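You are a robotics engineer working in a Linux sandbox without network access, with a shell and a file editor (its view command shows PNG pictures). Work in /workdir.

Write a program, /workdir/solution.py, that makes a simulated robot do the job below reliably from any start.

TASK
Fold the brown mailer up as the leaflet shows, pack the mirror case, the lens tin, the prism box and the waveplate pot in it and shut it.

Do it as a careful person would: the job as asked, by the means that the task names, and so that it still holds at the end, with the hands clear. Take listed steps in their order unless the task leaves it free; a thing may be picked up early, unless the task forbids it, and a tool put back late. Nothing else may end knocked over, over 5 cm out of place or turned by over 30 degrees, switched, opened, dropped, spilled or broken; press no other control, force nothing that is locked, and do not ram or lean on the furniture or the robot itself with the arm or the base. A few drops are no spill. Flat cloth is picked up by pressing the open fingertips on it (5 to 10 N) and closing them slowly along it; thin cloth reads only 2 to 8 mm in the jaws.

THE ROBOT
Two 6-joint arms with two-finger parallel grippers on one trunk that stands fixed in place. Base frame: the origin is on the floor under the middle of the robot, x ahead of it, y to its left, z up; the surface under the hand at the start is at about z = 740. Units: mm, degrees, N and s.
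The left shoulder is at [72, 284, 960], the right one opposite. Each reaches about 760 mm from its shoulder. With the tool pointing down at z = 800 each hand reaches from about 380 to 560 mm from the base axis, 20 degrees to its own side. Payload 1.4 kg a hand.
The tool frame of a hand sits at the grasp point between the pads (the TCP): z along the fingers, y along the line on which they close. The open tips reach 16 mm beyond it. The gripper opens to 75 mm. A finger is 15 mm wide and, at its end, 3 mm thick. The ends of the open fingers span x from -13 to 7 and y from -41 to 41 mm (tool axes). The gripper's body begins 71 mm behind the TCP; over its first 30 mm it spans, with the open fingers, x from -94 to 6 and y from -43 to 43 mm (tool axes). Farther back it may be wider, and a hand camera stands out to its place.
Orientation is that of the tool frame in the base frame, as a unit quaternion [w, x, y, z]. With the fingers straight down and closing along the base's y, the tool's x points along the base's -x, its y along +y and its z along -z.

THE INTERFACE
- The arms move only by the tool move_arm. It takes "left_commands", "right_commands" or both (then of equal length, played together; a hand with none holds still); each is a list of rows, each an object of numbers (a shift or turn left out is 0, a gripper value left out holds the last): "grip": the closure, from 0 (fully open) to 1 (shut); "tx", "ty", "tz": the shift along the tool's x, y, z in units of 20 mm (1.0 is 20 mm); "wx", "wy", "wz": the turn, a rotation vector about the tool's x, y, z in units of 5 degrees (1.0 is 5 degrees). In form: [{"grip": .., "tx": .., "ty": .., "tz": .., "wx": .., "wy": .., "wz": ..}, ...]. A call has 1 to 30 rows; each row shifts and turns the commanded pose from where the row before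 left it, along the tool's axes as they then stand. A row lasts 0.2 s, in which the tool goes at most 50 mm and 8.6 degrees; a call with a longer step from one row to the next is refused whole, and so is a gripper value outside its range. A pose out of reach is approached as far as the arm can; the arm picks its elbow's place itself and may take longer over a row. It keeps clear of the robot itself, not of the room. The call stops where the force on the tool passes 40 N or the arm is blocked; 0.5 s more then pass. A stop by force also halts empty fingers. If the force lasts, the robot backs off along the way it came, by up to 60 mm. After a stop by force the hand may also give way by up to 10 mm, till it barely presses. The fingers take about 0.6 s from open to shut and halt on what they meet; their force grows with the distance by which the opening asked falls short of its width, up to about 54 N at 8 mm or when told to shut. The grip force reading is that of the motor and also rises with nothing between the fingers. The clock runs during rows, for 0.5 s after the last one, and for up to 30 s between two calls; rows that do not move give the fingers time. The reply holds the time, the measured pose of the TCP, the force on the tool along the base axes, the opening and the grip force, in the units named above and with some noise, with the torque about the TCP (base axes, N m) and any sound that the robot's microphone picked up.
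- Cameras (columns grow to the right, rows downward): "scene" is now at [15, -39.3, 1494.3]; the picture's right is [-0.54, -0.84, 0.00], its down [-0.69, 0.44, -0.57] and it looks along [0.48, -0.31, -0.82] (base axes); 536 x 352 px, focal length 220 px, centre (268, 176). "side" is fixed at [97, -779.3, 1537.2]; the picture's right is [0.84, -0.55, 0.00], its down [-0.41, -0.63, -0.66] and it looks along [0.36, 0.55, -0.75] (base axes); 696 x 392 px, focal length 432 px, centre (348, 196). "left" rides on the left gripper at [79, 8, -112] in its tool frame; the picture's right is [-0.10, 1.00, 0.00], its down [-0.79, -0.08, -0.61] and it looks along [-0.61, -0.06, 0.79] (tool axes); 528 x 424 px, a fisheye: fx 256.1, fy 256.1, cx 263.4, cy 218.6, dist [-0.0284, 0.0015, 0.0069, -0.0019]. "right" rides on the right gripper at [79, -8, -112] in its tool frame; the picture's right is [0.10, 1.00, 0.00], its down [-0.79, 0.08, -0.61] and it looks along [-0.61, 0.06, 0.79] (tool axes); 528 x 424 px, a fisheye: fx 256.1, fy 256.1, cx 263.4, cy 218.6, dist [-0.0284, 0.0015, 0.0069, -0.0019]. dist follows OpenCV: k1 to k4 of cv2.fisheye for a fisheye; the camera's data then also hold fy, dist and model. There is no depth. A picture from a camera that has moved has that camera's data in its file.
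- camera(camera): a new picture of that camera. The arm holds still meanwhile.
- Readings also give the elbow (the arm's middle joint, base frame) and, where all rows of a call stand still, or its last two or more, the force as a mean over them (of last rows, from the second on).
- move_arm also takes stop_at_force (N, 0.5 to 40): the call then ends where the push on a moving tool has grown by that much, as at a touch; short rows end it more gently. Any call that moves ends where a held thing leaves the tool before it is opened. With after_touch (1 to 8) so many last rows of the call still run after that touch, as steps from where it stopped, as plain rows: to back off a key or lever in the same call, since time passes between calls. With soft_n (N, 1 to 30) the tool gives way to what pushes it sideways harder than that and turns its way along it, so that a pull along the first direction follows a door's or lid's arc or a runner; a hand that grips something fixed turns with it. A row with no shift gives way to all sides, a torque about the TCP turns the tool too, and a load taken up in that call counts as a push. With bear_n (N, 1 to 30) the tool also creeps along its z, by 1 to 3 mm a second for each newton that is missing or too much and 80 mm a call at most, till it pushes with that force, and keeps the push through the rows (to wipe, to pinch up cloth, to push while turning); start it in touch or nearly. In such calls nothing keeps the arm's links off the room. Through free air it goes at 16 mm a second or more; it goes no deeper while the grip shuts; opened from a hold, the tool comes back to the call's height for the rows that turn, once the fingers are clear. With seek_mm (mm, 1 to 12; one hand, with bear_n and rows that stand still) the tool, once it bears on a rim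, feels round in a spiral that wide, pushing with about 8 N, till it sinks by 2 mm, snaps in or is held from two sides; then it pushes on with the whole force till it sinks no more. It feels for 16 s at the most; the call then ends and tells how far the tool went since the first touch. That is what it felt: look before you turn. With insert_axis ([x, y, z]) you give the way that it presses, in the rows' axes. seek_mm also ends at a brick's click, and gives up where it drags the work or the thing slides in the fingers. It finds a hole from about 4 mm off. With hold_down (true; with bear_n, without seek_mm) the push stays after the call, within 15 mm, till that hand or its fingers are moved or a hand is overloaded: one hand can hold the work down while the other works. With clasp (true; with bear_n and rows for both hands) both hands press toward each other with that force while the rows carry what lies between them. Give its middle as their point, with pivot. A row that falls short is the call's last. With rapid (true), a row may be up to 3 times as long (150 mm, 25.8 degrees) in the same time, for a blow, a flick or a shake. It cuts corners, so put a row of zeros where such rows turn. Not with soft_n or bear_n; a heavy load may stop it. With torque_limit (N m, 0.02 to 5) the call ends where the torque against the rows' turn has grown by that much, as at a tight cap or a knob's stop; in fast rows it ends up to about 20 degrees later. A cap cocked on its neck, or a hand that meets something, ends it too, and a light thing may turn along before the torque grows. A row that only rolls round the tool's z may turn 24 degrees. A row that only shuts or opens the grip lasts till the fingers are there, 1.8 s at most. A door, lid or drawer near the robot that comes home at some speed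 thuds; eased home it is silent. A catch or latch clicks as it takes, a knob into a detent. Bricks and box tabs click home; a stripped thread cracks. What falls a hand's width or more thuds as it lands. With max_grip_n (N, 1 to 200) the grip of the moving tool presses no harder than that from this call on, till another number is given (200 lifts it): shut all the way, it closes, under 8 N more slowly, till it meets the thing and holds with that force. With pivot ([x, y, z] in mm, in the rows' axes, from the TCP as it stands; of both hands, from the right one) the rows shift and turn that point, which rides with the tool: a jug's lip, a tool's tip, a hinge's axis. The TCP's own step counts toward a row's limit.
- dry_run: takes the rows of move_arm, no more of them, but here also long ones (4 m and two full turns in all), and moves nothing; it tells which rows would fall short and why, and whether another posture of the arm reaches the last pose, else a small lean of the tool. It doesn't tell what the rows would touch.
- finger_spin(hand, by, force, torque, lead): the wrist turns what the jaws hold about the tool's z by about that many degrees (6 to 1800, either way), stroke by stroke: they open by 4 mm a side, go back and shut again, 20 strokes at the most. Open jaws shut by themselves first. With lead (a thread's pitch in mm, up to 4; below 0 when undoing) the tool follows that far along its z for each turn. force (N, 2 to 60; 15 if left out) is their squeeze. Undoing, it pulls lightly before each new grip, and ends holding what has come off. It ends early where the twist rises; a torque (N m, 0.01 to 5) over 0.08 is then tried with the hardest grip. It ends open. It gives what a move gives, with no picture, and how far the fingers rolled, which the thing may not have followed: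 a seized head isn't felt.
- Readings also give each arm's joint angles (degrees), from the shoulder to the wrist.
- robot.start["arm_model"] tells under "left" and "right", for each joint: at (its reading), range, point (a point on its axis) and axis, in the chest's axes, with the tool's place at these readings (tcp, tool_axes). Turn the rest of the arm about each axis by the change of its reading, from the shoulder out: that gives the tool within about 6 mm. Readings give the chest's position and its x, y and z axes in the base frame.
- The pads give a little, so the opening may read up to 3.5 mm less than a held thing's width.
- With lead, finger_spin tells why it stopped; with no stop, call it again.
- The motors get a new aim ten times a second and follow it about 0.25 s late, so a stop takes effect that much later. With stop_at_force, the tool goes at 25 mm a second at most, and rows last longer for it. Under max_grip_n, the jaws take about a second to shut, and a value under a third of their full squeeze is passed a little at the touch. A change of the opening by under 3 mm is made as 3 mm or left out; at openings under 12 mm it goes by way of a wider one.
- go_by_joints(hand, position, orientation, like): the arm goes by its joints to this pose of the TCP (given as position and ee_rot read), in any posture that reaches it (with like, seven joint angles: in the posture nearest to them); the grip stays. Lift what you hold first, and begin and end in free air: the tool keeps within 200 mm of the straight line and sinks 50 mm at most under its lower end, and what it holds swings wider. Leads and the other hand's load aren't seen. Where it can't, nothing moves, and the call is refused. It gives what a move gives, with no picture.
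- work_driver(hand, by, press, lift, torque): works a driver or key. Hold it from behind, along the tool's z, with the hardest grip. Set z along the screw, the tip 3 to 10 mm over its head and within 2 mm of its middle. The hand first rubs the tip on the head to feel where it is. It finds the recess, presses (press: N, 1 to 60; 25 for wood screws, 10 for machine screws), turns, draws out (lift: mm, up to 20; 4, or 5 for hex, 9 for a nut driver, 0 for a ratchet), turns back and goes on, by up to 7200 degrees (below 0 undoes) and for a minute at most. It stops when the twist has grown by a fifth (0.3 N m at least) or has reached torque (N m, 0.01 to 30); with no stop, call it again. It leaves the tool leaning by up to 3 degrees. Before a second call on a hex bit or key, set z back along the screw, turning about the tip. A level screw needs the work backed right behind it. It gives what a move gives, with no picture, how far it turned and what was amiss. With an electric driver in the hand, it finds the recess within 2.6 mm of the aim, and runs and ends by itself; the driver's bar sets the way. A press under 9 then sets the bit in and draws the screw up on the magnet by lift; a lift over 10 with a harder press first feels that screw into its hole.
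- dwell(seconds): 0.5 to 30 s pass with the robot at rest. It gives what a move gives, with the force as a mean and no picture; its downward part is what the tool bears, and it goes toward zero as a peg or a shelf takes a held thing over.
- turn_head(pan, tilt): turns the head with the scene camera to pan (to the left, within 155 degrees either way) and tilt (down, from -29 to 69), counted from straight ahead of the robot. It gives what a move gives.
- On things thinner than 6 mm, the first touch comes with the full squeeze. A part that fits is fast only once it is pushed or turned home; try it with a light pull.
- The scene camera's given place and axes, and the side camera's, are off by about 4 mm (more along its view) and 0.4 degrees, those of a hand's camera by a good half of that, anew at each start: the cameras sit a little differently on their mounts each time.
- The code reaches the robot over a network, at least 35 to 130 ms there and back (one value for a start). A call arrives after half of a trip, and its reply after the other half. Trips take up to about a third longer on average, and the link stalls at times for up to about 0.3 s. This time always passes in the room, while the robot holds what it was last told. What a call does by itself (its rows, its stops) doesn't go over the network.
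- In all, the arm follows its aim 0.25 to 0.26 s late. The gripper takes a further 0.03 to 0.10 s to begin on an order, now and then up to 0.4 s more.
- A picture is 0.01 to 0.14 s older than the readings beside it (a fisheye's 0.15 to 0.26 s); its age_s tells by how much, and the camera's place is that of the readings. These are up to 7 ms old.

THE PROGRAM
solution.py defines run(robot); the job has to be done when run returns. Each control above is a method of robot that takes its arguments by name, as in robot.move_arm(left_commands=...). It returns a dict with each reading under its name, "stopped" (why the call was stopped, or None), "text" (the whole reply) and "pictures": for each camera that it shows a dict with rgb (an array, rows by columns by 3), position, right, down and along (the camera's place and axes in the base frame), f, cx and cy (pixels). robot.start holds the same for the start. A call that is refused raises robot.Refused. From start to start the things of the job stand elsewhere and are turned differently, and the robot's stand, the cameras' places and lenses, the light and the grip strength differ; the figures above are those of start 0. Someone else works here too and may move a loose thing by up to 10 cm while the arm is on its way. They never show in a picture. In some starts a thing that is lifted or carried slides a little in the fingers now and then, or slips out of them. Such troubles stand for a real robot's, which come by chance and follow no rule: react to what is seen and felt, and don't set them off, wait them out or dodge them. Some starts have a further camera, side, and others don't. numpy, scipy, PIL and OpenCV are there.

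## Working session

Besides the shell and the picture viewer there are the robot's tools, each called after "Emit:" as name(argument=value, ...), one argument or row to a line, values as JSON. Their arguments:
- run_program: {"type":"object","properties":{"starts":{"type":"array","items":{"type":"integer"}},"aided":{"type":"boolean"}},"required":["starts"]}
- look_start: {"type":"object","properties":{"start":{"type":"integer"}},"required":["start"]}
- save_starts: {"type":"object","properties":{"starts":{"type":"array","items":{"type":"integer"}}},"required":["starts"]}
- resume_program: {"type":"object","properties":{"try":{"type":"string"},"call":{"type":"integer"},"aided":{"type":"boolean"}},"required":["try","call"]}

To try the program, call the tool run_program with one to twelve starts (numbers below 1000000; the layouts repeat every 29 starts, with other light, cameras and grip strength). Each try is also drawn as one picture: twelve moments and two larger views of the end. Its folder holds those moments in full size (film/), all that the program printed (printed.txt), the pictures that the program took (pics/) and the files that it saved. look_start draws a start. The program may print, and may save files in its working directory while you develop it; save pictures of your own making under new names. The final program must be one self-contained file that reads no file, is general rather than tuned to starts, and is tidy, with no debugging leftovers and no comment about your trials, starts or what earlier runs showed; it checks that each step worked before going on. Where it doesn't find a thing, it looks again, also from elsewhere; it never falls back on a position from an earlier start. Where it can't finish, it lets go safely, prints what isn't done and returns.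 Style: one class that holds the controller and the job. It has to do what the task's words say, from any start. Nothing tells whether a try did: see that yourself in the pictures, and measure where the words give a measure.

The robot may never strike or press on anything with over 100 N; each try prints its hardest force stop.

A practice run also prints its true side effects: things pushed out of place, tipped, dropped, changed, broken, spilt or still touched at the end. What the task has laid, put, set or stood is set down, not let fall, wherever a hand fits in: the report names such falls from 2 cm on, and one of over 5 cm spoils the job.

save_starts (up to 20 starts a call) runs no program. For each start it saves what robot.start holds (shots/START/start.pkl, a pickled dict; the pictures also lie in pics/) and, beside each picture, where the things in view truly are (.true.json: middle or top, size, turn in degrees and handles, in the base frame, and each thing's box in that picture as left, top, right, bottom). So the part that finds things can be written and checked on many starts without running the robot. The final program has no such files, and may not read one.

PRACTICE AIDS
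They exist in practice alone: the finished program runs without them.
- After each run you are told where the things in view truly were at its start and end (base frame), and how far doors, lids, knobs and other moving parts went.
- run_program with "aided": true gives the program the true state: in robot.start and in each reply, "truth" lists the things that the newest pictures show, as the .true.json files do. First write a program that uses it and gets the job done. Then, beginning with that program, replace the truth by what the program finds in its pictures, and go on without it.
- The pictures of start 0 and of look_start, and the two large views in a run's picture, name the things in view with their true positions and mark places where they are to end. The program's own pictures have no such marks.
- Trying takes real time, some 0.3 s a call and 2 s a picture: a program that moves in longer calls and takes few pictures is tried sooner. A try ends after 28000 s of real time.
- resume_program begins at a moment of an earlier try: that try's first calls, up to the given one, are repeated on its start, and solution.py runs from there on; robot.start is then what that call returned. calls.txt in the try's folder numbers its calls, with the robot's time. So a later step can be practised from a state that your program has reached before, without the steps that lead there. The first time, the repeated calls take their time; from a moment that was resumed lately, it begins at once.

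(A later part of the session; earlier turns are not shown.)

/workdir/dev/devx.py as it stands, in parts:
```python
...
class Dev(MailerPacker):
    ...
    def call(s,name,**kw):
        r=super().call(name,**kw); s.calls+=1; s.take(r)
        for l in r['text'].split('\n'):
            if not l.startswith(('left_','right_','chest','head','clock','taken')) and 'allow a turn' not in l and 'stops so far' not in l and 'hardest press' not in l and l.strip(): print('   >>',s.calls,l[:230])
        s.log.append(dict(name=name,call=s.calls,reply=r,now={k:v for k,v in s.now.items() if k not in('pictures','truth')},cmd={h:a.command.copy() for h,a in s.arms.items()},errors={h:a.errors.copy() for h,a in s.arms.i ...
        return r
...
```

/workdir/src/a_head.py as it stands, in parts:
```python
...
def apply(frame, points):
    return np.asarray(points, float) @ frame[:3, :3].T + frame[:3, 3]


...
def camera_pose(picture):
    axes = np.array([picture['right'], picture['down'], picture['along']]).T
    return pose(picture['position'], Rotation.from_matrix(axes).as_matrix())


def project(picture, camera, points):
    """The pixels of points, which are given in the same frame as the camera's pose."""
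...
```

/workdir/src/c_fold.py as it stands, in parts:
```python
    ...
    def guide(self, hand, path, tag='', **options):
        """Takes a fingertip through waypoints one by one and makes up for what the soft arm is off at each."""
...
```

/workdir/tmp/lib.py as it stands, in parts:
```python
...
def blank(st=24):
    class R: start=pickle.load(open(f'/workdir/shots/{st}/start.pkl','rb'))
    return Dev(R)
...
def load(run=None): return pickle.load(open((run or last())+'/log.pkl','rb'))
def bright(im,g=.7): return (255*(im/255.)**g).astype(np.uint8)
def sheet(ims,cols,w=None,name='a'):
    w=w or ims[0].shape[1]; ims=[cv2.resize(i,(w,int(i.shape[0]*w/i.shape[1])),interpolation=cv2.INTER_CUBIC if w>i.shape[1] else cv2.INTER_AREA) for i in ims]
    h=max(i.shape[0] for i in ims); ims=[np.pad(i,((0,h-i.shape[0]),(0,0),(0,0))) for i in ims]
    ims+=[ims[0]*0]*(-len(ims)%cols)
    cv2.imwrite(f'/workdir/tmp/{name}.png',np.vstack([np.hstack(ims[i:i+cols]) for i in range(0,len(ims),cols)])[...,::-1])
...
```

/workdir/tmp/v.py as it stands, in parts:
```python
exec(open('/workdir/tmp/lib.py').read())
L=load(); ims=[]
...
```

Emit:
resume_program(
  try="050_start24",
  call=241,
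  aided=true,
)

```text
start 24: the program ran to its end; ended at 619 s after 54 calls; force stops 0; side effects: none; picture: runs/053_start24/film.png
truly, at the start (base frame, mm): brown mailer middle [378.0, -29.0, 741.0], turned -79.0 degrees; mirror case middle [577.0, 299.0, 749.0], turned -42.0 degrees; brown mailer inside top [382.0, -28.0, 743.0], turned -79.0 degrees; lens tin middle [486.0, 336.0, 749.0], turned 67.0 degrees; prism box middle [292.0, -280.0, 749.0], turned 128.0 degrees; waveplate pot middle [483.0, -475.0, 749.0], turned -160.0 degrees; brown mailer left outer wall middle [351.0, 108.0, 741.0], turned to 0.0 degrees (shut 90.0, open 0.0); brown mailer left wall top middle [345.0, 143.0, 741.0], turned to 0.0 degrees (shut 90.0, open 0.0); brown mailer right front ear middle [308.0, -180.0, 741.0], turned to -0.0 degrees (shut 90.0, open 0.0); brown mailer left front ear middle [257.0, 85.0, 741.0], turned to -0.0 degrees (shut 90.0, open 0.0); brown mailer left inner wall middle [338.0, 176.0, 741.0], turned to 0.0 degrees (shut 90.0, open 0.0); brown mailer front wall middle [282.0, -48.0, 741.0], turned to 0.0 degrees (shut 90.0, open 0.0); brown mailer right outer wall middle [404.0, -167.0, 741.0], turned to 0.0 degrees (shut 90.0, open 0.0); brown mailer right wall top middle [411.0, -201.0, 741.0], turned to 0.0 degrees (shut 90.0, open 0.0); brown mailer left back ear middle [447.0, 122.0, 741.0], turned to 0.0 degrees (shut 90.0, open 0.0); brown mailer right inner wall middle [417.0, -235.0, 741.0], turned to 0.0 degrees (shut 90.0, open 0.0)
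truly, at the end (base frame, mm): brown mailer middle [378.0, 0.0, 741.0], turned -90.0 degrees; mirror case middle [577.0, 299.0, 749.0], turned -42.0 degrees; brown mailer inside top [382.0, 0.0, 743.0], turned -90.0 degrees; lens tin middle [486.0, 336.0, 749.0], turned 67.0 degrees; prism box middle [292.0, -280.0, 749.0], turned 128.0 degrees; waveplate pot middle [483.0, -475.0, 749.0], turned -160.0 degrees; brown mailer right wall top middle [379.0, -106.0, 804.0], turned to 93.4 degrees (shut 90.0, open 0.0); brown mailer right lid wing middle [379.0, -92.0, 779.0], turned to 102.9 degrees (shut 90.0, open 0.0); brown mailer lid middle [379.0, 0.0, 802.0], turned to 91.4 degrees (shut 90.0, open 0.0); brown mailer right outer wall middle [379.0, -109.0, 773.0], turned to 89.6 degrees (shut 90.0, open 0.0); brown mailer right inner wall middle [379.0, -102.0, 773.0], turned to 85.9 degrees (shut 90.0, open 0.0); brown mailer right front ear middle [342.0, -106.0, 772.0], turned to 89.6 degrees (shut 90.0, open 0.0); brown mailer front wall middle [312.0, -1.0, 773.0], turned to 89.6 degrees (shut 90.0, open 0.0); brown mailer tuck flap middle [315.0, -1.0, 772.0], turned to 88.1 degrees (shut 90.0, open 0.0); brown mailer left wall top middle [378.0, 105.0, 805.0], turned to 82.7 degrees (shut 90.0, open 0.0); brown mailer left lid wing middle [378.0, 91.0, 779.0], turned to 103.0 degrees (shut 90.0, open 0.0)
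truly, parts that move: brown mailer left outer wall turns from 90 (shut) to 0 (open) degrees: 0 at the start, 0 to 0 on the way, 0 at the end; brown mailer left wall top turns from 90 (shut) to 0 (open) degrees: 0 at the start, 0 to 82.7 on the way, 82.7 at the end; brown mailer right front ear turns from 90 (shut) to 0 (open) degrees: -0 at the start, -0 to 89.6 on the way, 89.6 at the end; brown mailer left front ear turns from 90 (shut) to 0 (open) degrees: -0 at the start, -0 to -0 on the way, -0 at the end; brown mailer left inner wall turns from 90 (shut) to 0 (open) degrees: 0 at the start, 0 to 0 on the way, 0 at the end; brown mailer front wall turns from 90 (shut) to 0 (open) degrees: 0 at the start, 0 to 89.6 on the way, 89.6 at the end; brown mailer right outer wall turns from 90 (shut) to 0 (open) degrees: 0 at the start, 0 to 89.6 on the way, 89.6 at the end; brown mailer right wall top turns from 90 (shut) to 0 (open) degrees: 0 at the start, 0 to 94.5 on the way, 93.4 at the end
hook 0 off[-1 8 6] #251 d=0,0,0 FW=90 BW=91 LID=-6 TK=55 LFE=90 RFE=90 LBE=90 RBE=90 LO=90 LT=83 LI=97 RO=90 RT=92 RI=87 LW=103 RW=103 | l [ -5 40 181] e[ 1 -9 -6] F[ 1 -2 -0] w75
hook 1 off[-1 2 7] #255 d=0,0,0 LID=17 TK=55 | l [ -6 -6 178] e[ 1 -2 -7] F[-2 4 -0] w75
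hook 2 off[-1 -4 3] #259 d=0,0,0 LID=43 TK=55 | l [ -7 -48 156] e[ 0 4 -3] F[-1 4 2] w75
hook 3 off[-1 9 2] #263 d=-0,-1,0 LID=45 TK=55 | l [ -6 -42 153] e[ 1 -10 -2] F[ 1 -3 1] w52
span 0 off[-3 9 9] #267 d=-0,-1,0 LID=49 TK=73 | l [ -5 -40 134] e[ 3 -10 -10] F[ 0 -3 0] w52
span 1 off[-7 14 13] #271 d=0,0,0 LID=50 TK=98 | l [ -4 -31 122] e[ 8 -15 -14] F[ 1 -3 3] w52
span 2 off[-13 15 15] #275 d=0,0,0 LID=54 TK=114 | l [ -4 -23 112] e[ 14 -17 -17] F[ 2 -5 3] w52
span 3 off[-15 15 15] #279 d=0,0,0 LID=65 TK=115 | l [ -4 -29 93] e[ 18 -17 -19] F[ 2 -5 2] w52
span 4 off[-15 11 15] #283 d=0,0,-1 LID=74 TK=115 | l [ -4 -32 79] e[ 17 -10 -18] F[ 1 -2 1] w52
== state b24g call 284
entered #286 d=0,0,-1 LID=74 TK=100 RT=94 | l [ 1 -47 147] e[ 1 -2 -3] F[ 1 -2 -1] w61
pressed #289 d=0,0,-1 LID=92 TK=88 | l [ 4 -55 65] e[ 4 -5 -2] F[ 0 -1 12] w0
shut #291 d=0,0,-1 LID=91 TK=88 | l [ 3 -50 138] e[ 3 0 -2] F[-1 1 -1] w0
end #295 d=0,0,-1 LID=91 TK=88
```

```bash
cd /workdir
cp src/c_fold.py old/c_fold_053.py; ls tmp; ls shots/0 shots/0/pics; python3 - <<'EOF'
import json,glob
t=json.load(open(glob.glob('/workdir/shots/0/pics/*scene*.true.json')[0]))
print(t.keys())
for x in t['things'][:8]: print(x)
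print([x['name'] for x in t['things']])
EOF
```

```text
a.png
an1.py
an2.py
an3.py
an4.py
b.png
cal.pkl
col.py
dry.py
lib.py
opt.py
t.py
v.py
shots/0:
pics
start.pkl

shots/0/pics:
000_left.json
000_left.png
000_left.true.json
000_right.json
000_right.png
000_right.true.json
000_scene.json
000_scene.png
000_scene.true.json
000_side.json
000_side.png
000_side.true.json
dict_keys(['time_s', 'things'])
{'name': 'brown mailer', 'centre': [538.0, -261.0, 741.0], 'size': [216.0, 133.0, 3.0], 'yaw': 85.0, 'tilt': 0, 'foot_top_z': [740.0, 743.0], 'box': [217, 150, 276, 191]}
{'name': 'mirror case', 'centre': [512.0, 135.0, 749.0], 'size': [52.0, 52.0, 18.0], 'yaw': -21.0, 'tilt': 0, 'foot_top_z': [740.0, 758.0], 'box': [145, 212, 163, 229]}
{'name': 'brown mailer inside', 'top': [534.0, -261.0, 743.0], 'size': [172.0, 106.0], 'yaw': 85.0}
{'name': 'lens tin', 'centre': [360.0, 123.0, 749.0], 'size': [48.0, 48.0, 18.0], 'yaw': -129.0, 'tilt': 0, 'foot_top_z': [740.0, 758.0], 'box': [163, 247, 179, 263]}
{'name': 'prism box', 'centre': [263.0, -500.0, 749.0], 'size': [58.0, 40.0, 18.0], 'yaw': 87.0, 'tilt': 0, 'foot_top_z': [740.0, 758.0], 'box': [324, 181, 342, 196]}
{'name': 'waveplate pot', 'centre': [402.0, -554.0, 749.0], 'size': [42.0, 42.0, 18.0], 'yaw': -146.0, 'tilt': 0, 'foot_top_z': [740.0, 758.0]}
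{'name': 'brown mailer left lid wing', 'centre': [331.0, -363.0, 741.0], 'handles': [[315.0, -383.0, 741.0]], 'moves': 'turns', 'axis': [-1.0, 0.1, 0.0], 'pivot': [337.0, -339.0, 741.0], 'now': 0.0, 'shut_open': [90.0, 0.0], 'box': [282, 183, 306, 207]}
{'name': 'brown mailer tuck flap', 'centre': [252.0, -234.0, 741.0], 'handles': [[232.0, -232.0, 741.0]], 'moves': 'turns', 'axis': [0.1, 1.0, 0.0], 'pivot': [280.0, -236.0, 741.0], 'now': -0.0, 'shut_open': [90.0, 0.0], 'box': [253, 209, 303, 243]}
['brown mailer', 'mirror case', 'brown mailer inside', 'lens tin', 'prism box', 'waveplate pot', 'brown mailer left lid wing', 'brown mailer tuck flap', 'brown mailer right lid wing', 'brown mailer lid', 'brown mailer left back ear', 'brown mailer back wall', 'brown mailer right back ear', 'brown mailer left outer wall', 'brown mailer left wall top', 'brown mailer left inner wall']
```

```bash
cd /workdir && cat > tmp/lay.py <<'EOF'
exec(open('/workdir/tmp/lib.py').read())
import json
def truth(st):
    T={}
    for f in glob.glob(f'/workdir/shots/{st}/pics/*.true.json'):
        T.update({t['name']:t for t in json.load(open(f))['things']})
    return T
def start(st): return pickle.load(open(f'/workdir/shots/{st}/start.pkl','rb'))
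def top(p,res=4,x=(0,1000),y=(-750,750),z=741):
    X,Y=np.meshgrid(np.arange(x[1],x[0],-res),np.arange(y[1],y[0],-res),indexing='ij')
    u=project(p,camera_pose(p),np.stack([X,Y,X*0+z],-1).astype(float)).astype(np.float32)
    return cv2.remap(p['rgb'],u,None,cv2.INTER_CUBIC)
if __name__=='__main__':
    ims=[]
    for st in range(29):
        S=start(st); T=truth(st); im=bright(top(S['pictures']['scene'])); m=T['brown mailer']
        cv2.putText(im,f"{st}: {m['centre'][0]:.0f},{m['centre'][1]:.0f},{m['yaw']:.0f}",(3,14),0,.5,(255,255,0),1); ims.append(im)
        print(st,m['centre'][:2],m['yaw'],[(k[:4],[int(v) for v in T[k]['centre'][:2]]) for k in ('mirror case','lens tin','prism box','waveplate pot') if k in T],np.round(S['head pan, tilt']),'side' in S['pictures'])
    sheet(ims,5)
EOF
python3 tmp/lay.py
```

```text
0 [538.0, -261.0] 85.0 [('mirr', [512, 135]), ('lens', [360, 123]), ('pris', [263, -500]), ('wave', [402, -554])] [-33.  55.] True
1 [347.0, 71.0] -144.0 [('mirr', [359, 414]), ('lens', [439, 345]), ('pris', [283, -267]), ('wave', [377, -278])] [13. 65.] True
2 [284.0, -136.0] -103.0 [('mirr', [463, 261]), ('lens', [436, 147]), ('pris', [272, -500]), ('wave', [523, -392])] [-14.  63.] True
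3 [418.0, -189.0] -72.0 [('mirr', [323, 125]), ('lens', [499, 149]), ('pris', [352, -511]), ('wave', [661, -354])] [-16.  59.] True
4 [354.0, -49.0] -111.0 [('mirr', [290, 457]), ('lens', [594, 343]), ('pris', [282, -377]), ('wave', [400, -373])] [ 5. 62.] True
5 [532.0, -169.0] 129.0 [('mirr', [449, 212]), ('lens', [414, 131]), ('pris', [355, -576]), ('wave', [317, -497])] [-22.  60.] True
6 [349.0, -241.0] -28.0 [('mirr', [298, 94]), ('lens', [409, 220]), ('pris', [256, -434]), ('wave', [503, -478])] [-9. 60.] True
7 [325.0, -87.0] -95.0 [('mirr', [441, 304]), ('lens', [351, 282]), ('pris', [318, -484]), ('wave', [517, -318])] [-14.  61.] True
8 [291.0, -105.0] -57.0 [('mirr', [245, 230]), ('lens', [394, 190]), ('pris', [192, -333]), ('wave', [306, -447])] [-14.  63.] True
9 [311.0, -14.0] -81.0 [('mirr', [489, 344]), ('lens', [349, 282]), ('pris', [367, -501]), ('wave', [300, -354])] [-10.  65.] True
10 [525.0, 65.0] 44.0 [('mirr', [457, 386]), ('lens', [684, 326]), ('pris', [390, -381]), ('wave', [473, -243])] [ 3. 60.] True
11 [533.0, -39.0] 110.0 [('mirr', [454, 286]), ('lens', [548, 246]), ('pris', [360, -413]), ('wave', [549, -420])] [-12.  58.] True
12 [439.0, 67.0] -72.0 [('mirr', [642, 506]), ('lens', [539, 325]), ('pris', [532, -349]), ('wave', [330, -178])] [ 8. 54.] True
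13 [471.0, -135.0] -110.0 [('mirr', [508, 185]), ('lens', [411, 215]), ('pris', [419, -436]), ('wave', [568, -432])] [-9. 59.] True
14 [361.0, -73.0] -87.0 [('mirr', [383, 287]), ('lens', [254, 229]), ('pris', [434, -528]), ('wave', [348, -389])] [-8. 64.] True
15 [349.0, 90.0] -150.0 [('mirr', [260, 483]), ('lens', [407, 419]), ('pris', [356, -328]), ('wave', [327, -242])] [16. 65.] True
16 [521.0, -100.0] 131.0 [('mirr', [517, 205]), ('lens', [419, 303]), ('pris', [378, -418]), ('wave', [542, -377])] [-9. 58.] True
17 [387.0, -51.0] -102.0 [('mirr', [407, 279]), ('lens', [580, 131]), ('pris', [534, -320]), ('wave', [546, -396])] [ 1. 61.] True
18 [404.0, -1.0] -136.0 [('mirr', [502, 282]), ('lens', [655, 394]), ('pris', [348, -338]), ('wave', [550, -366])] [ 4. 59.] True
19 [425.0, -120.0] -41.0 [('mirr', [375, 221]), ('lens', [273, 229]), ('pris', [358, -388]), ('wave', [349, -499])] [-9. 64.] True
20 [364.0, -62.0] -54.0 [('mirr', [394, 328]), ('lens', [286, 230]), ('pris', [385, -384]), ('wave', [467, -535])] [-19.  54.] True
21 [408.0, -152.0] -72.0 [('mirr', [411, 222]), ('lens', [597, 184]), ('pris', [395, -542]), ('wave', [651, -539])] [-23.  58.] True
22 [316.0, -25.0] -111.0 [('mirr', [516, 312]), ('lens', [295, 350]), ('pris', [328, -357]), ('wave', [496, -341])] [ 5. 64.] True
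23 [448.0, 58.0] 31.0 [('mirr', [552, 350]), ('lens', [345, 481]), ('pris', [295, -247]), ('wave', [410, -392])] [ 1. 62.] True
24 [378.0, -29.0] -79.0 [('mirr', [577, 299]), ('lens', [486, 336]), ('pris', [292, -280]), ('wave', [483, -475])] [-8. 62.] True
25 [340.0, 11.0] -69.0 [('mirr', [288, 370]), ('lens', [450, 324]), ('pris', [605, -293]), ('wave', [495, -263])] [14. 61.] True
26 [506.0, 82.0] 118.0 [('mirr', [376, 374]), ('lens', [481, 453]), ('pris', [437, -319]), ('wave', [306, -301])] [ 7. 61.] True
27 [431.0, -84.0] -39.0 [('mirr', [404, 252]), ('lens', [423, 336]), ('pris', [482, -510]), ('wave', [481, -423])] [-10.  60.] True
28 [432.0, 90.0] 177.0 [('mirr', [341, 301]), ('lens', [565, 286]), ('pris', [264, -184]), ('wave', [387, -358])] [-6. 63.] True
```

View /workdir/tmp/a.png

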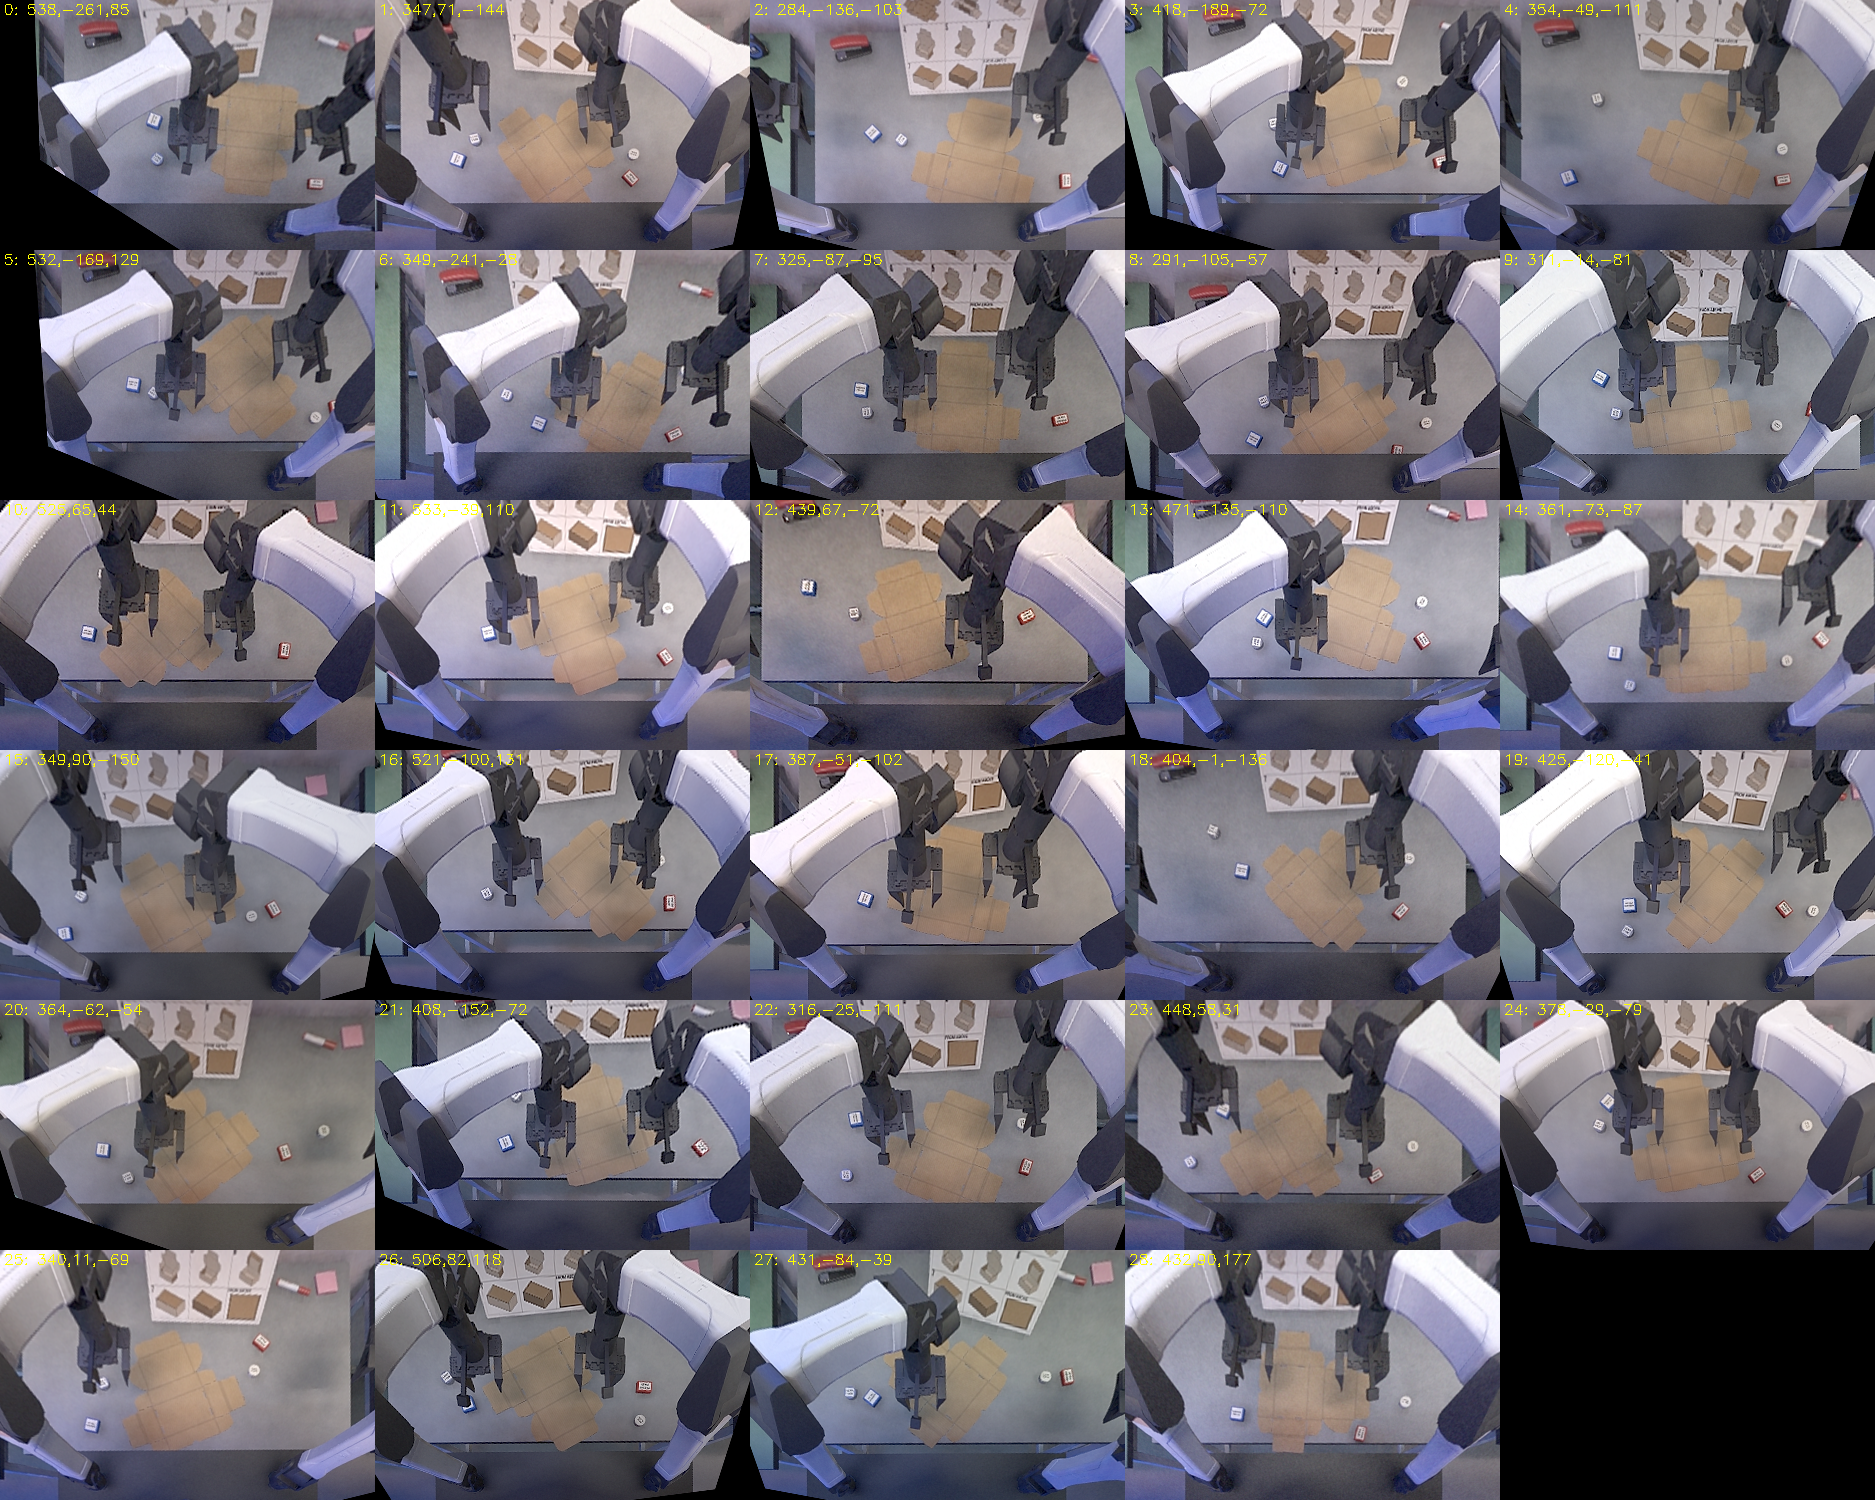

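```bash
cd /workdir
cat > tmp/t.py <<'EOF'
exec(open('/workdir/tmp/lay.py').read().split("if __name__")[0])
rows={n:[] for n in ('mirror case','lens tin','prism box','waveplate pot')}; sc={n:[] for n in rows}
for st in range(29):
    S=start(st)
    for c in ('left','right','scene'):
        for t in json.load(open(f'/workdir/shots/{st}/pics/000_{c}.true.json'))['things']:
            if t['name'] in rows and 'box' in t:
                l,u,r,b=t['box']; x,y=(l+r)//2,(u+b)//2; k=40 if c!='scene' else 16
                im=np.pad(S['pictures'][c]['rgb'],((k,k),(k,k),(0,0)))[y:y+2*k,x:x+2*k]
                (rows if c!='scene' else sc)[t['name']].append((-(r-l)*(b-u) if c!='scene' else st,st,im))
ims=[]
for n in rows: ims+=[i for _,_,i in sorted(rows[n],key=lambda a:a[:2])[:9]]+[i for _,_,i in sc[n][:9]]
sheet(ims,9,160)
EOF
python3 tmp/t.py; grep -n "def slide" -A42 runs/036_start24/solution.py
```

```text
455:    def slide(self, spots, frames, press=5.):
456-        """Presses fingertips on spots of the mailer and takes it through these frames."""
457-        paths = {}
458-        for hand, spot in spots.items():
459-            track = np.array([apply(frame, (*spot, 4)) for frame in frames])
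460-            pulls = (.5 * press + .6) * unit(np.gradient(track, axis=0))
461-            paths[hand] = [aim(point, self.reaching(hand, point), pull - (0, 0, press), 0)
462-                           for point, pull in zip(track, pulls)]
463-
464-        def above(point, height, force=0.):
465-            return aim(apply(point.pose, (0, 0, TIP)) + (0, 0, height), point.pose[:3, :3], (0, 0, -force), 0)
466-
467-        self.move({hand: [above(path[0], 100), above(path[0], 12)] for hand, path in paths.items()}, WORLD)
468-        self.move({hand: [above(path[0], 0), above(path[0], 0, press), path[0]] for hand, path in paths.items()},
469-                  WORLD, mm=5)
470-        self.move({hand: path[1:] + [above(path[-1], 0, press), above(path[-1], 5)] for hand, path in paths.items()},
471-                  WORLD, mm=10)
472-        self.move({hand: [above(path[-1], 100)] for hand, path in paths.items()}, WORLD)
473-        self.mailer = frames[-1]
474-
475-import pickle, os
476-np.set_printoptions(precision=1, suppress=True, linewidth=200)
477-SHORT={'front wall':'FW','back wall':'BW','lid':'LID','tuck flap':'TK','left front ear':'LFE','right front ear':'RFE','left back ear':'LBE','right back ear':'RBE','left outer wall':'LO','left wall top':'LT','left inner wall':'LI','right outer wall':'RO','right wall top':'RT','right inner wall':'RI','left lid wing':'LW','right lid wing':'RW'}
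478-class Dev(MailerPacker):
479-    lie_spread=np.array([.4,.4,.3]); side=1
480-    def __init__(s, robot, state=None):
481-        s.log=[]; s.calls=0; s.T={}; s.verbose=False
482-        if state:
483-            s.__dict__.update(pickle.load(open(f'/workdir/state/{state}.pkl','rb'))); s.robot=robot; s.now=robot.start if 'left_position' in robot.start else s.now
484-        else: super().__init__(robot)
485-        s.take(robot.start)
486-    def take(s,r):
487-        s.T.update({t['name']:t for t in r.get('truth',[])})
488-    def call(s,name,**kw):
489-        r=super().call(name,**kw); s.calls+=1; s.take(r)
490-        for l in r['text'].split('\n'):
491-            if not l.startswith(('left_','right_','chest','head','clock','taken')) and 'allow a turn' not in l and 'stops so far' not in l and 'hardest press' not in l and l.strip(): print('   >>',s.calls,l[:230])
492-        s.log.append(dict(name=name,call=s.calls,reply=r,now={k:v for k,v in s.now.items() if k not in('pictures','truth')},cmd={h:a.command.copy() for h,a in s.arms.items()},errors={h:a.errors.copy() for h,a in s.arms.items()},mailer=s.mailer.copy(),T=dict(s.T),tag=getattr(s,'tag','')))
493-        return r
494-    def send(s,commands,**kw):
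495-        ok=super().send(commands,**kw)
496-        if not ok and not kw and not getattr(s,'lenient',0): raise RuntimeError('stopped')
497-        return ok
```

View /workdir/tmp/a.png

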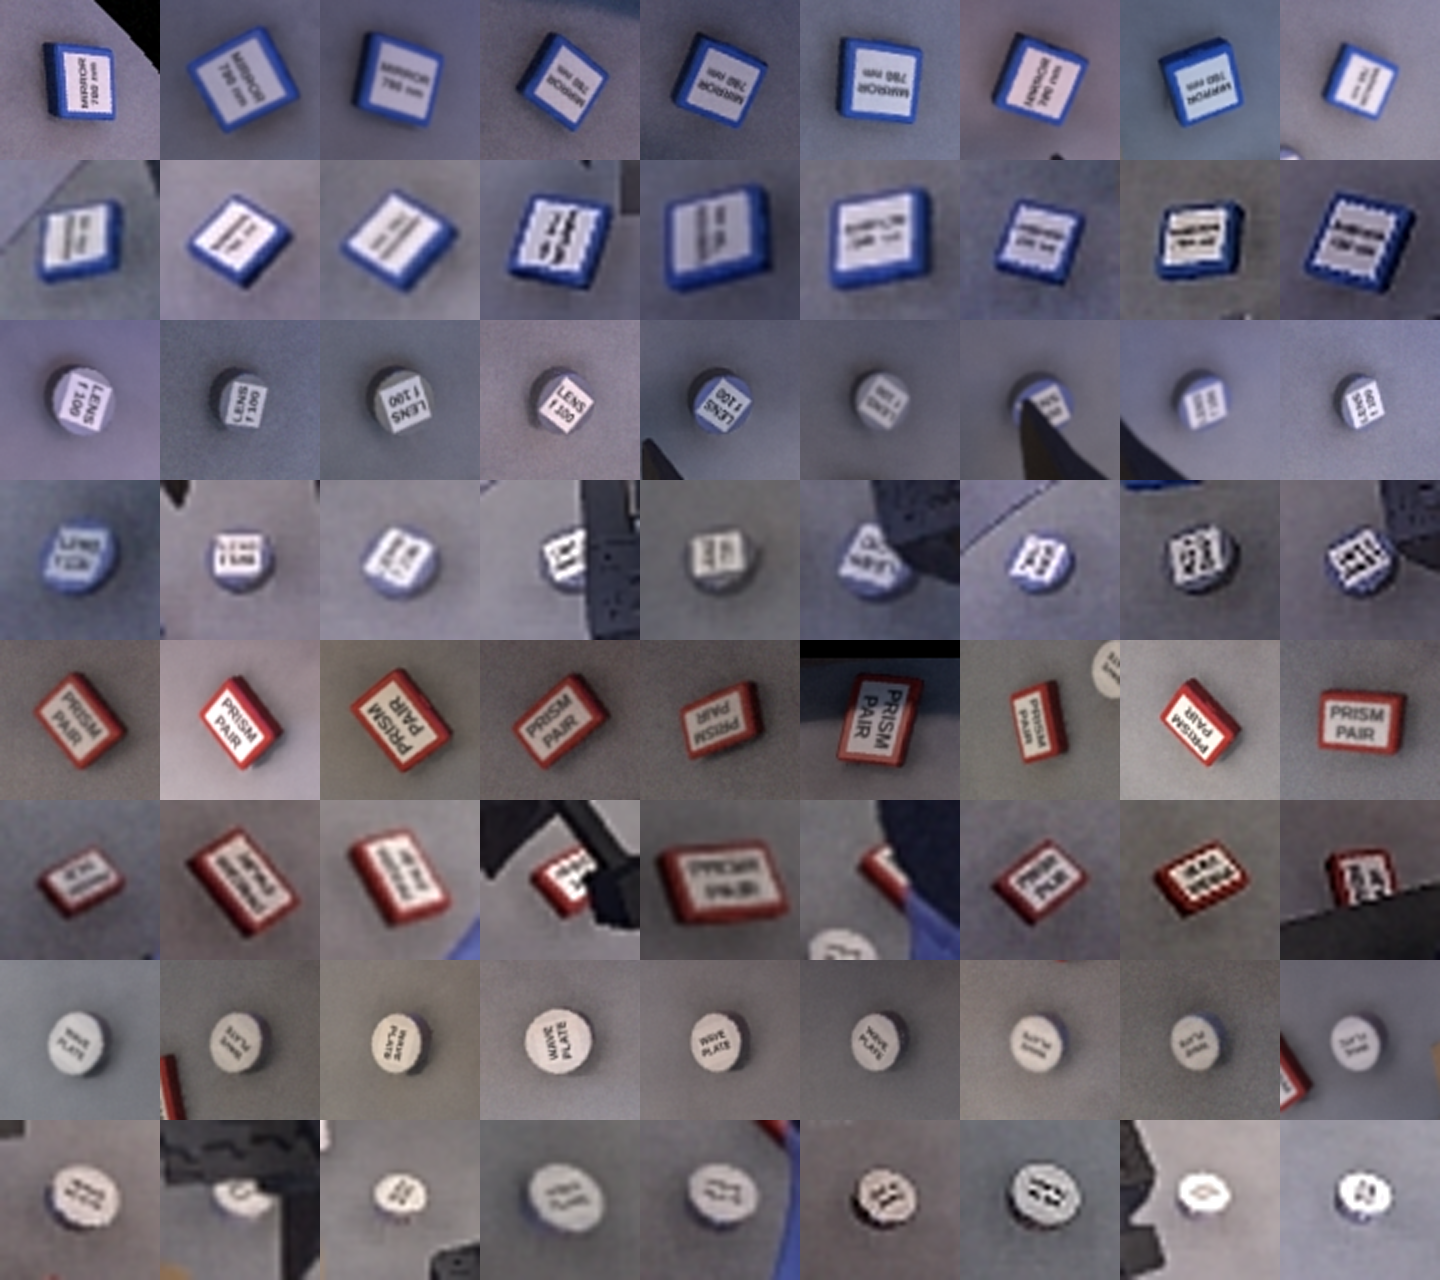

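```bash
cd /workdir && cat > tmp/t.py <<'EOF'
exec(open('/workdir/tmp/lib.py').read())
ims=[]
for r,sel in (('038',None),('039',None),('049',None),('053',None)):
    L=load(glob.glob(f'runs/{r}*')[0]); P=[e for e in L if e['name']=='camera' and 'scene' in e['reply']['pictures']]
    print(r,[e['call'] for e in P])
    P={'038':P[:5],'039':P[-2:],'049':P[:1]+P[9:10]+P[-2:-1],'053':P[-1:]+P[-4:-3]}[r]
    for e in P:
        p=e['reply']['pictures']['scene']; u=project(p,camera_pose(p),apply(e['mailer'],(0,20,30))[None])[0].astype(int); k=85
        im=np.pad(p['rgb'],((k,k),(k,k),(0,0)))[u[1]:u[1]+2*k,u[0]:u[0]+2*k]
        im=cv2.resize(bright(im),(450,450),interpolation=cv2.INTER_CUBIC); cv2.putText(im,r+' '+str(e['call']),(5,20),0,.6,(255,255,0),2); ims.append(im)
sheet(ims[:12],4)
EOF
python3 tmp/t.py
```

```text
038 [65, 74, 81, 94, 109]
039 [117, 120, 123, 132, 134]
049 [178, 185, 187, 189, 191, 193, 195, 197, 199, 201, 210, 212, 214, 216, 218, 220, 222, 224, 226, 230]
053 [251, 255, 259, 263, 267, 271, 275, 279, 283, 286, 289, 291, 294]
```

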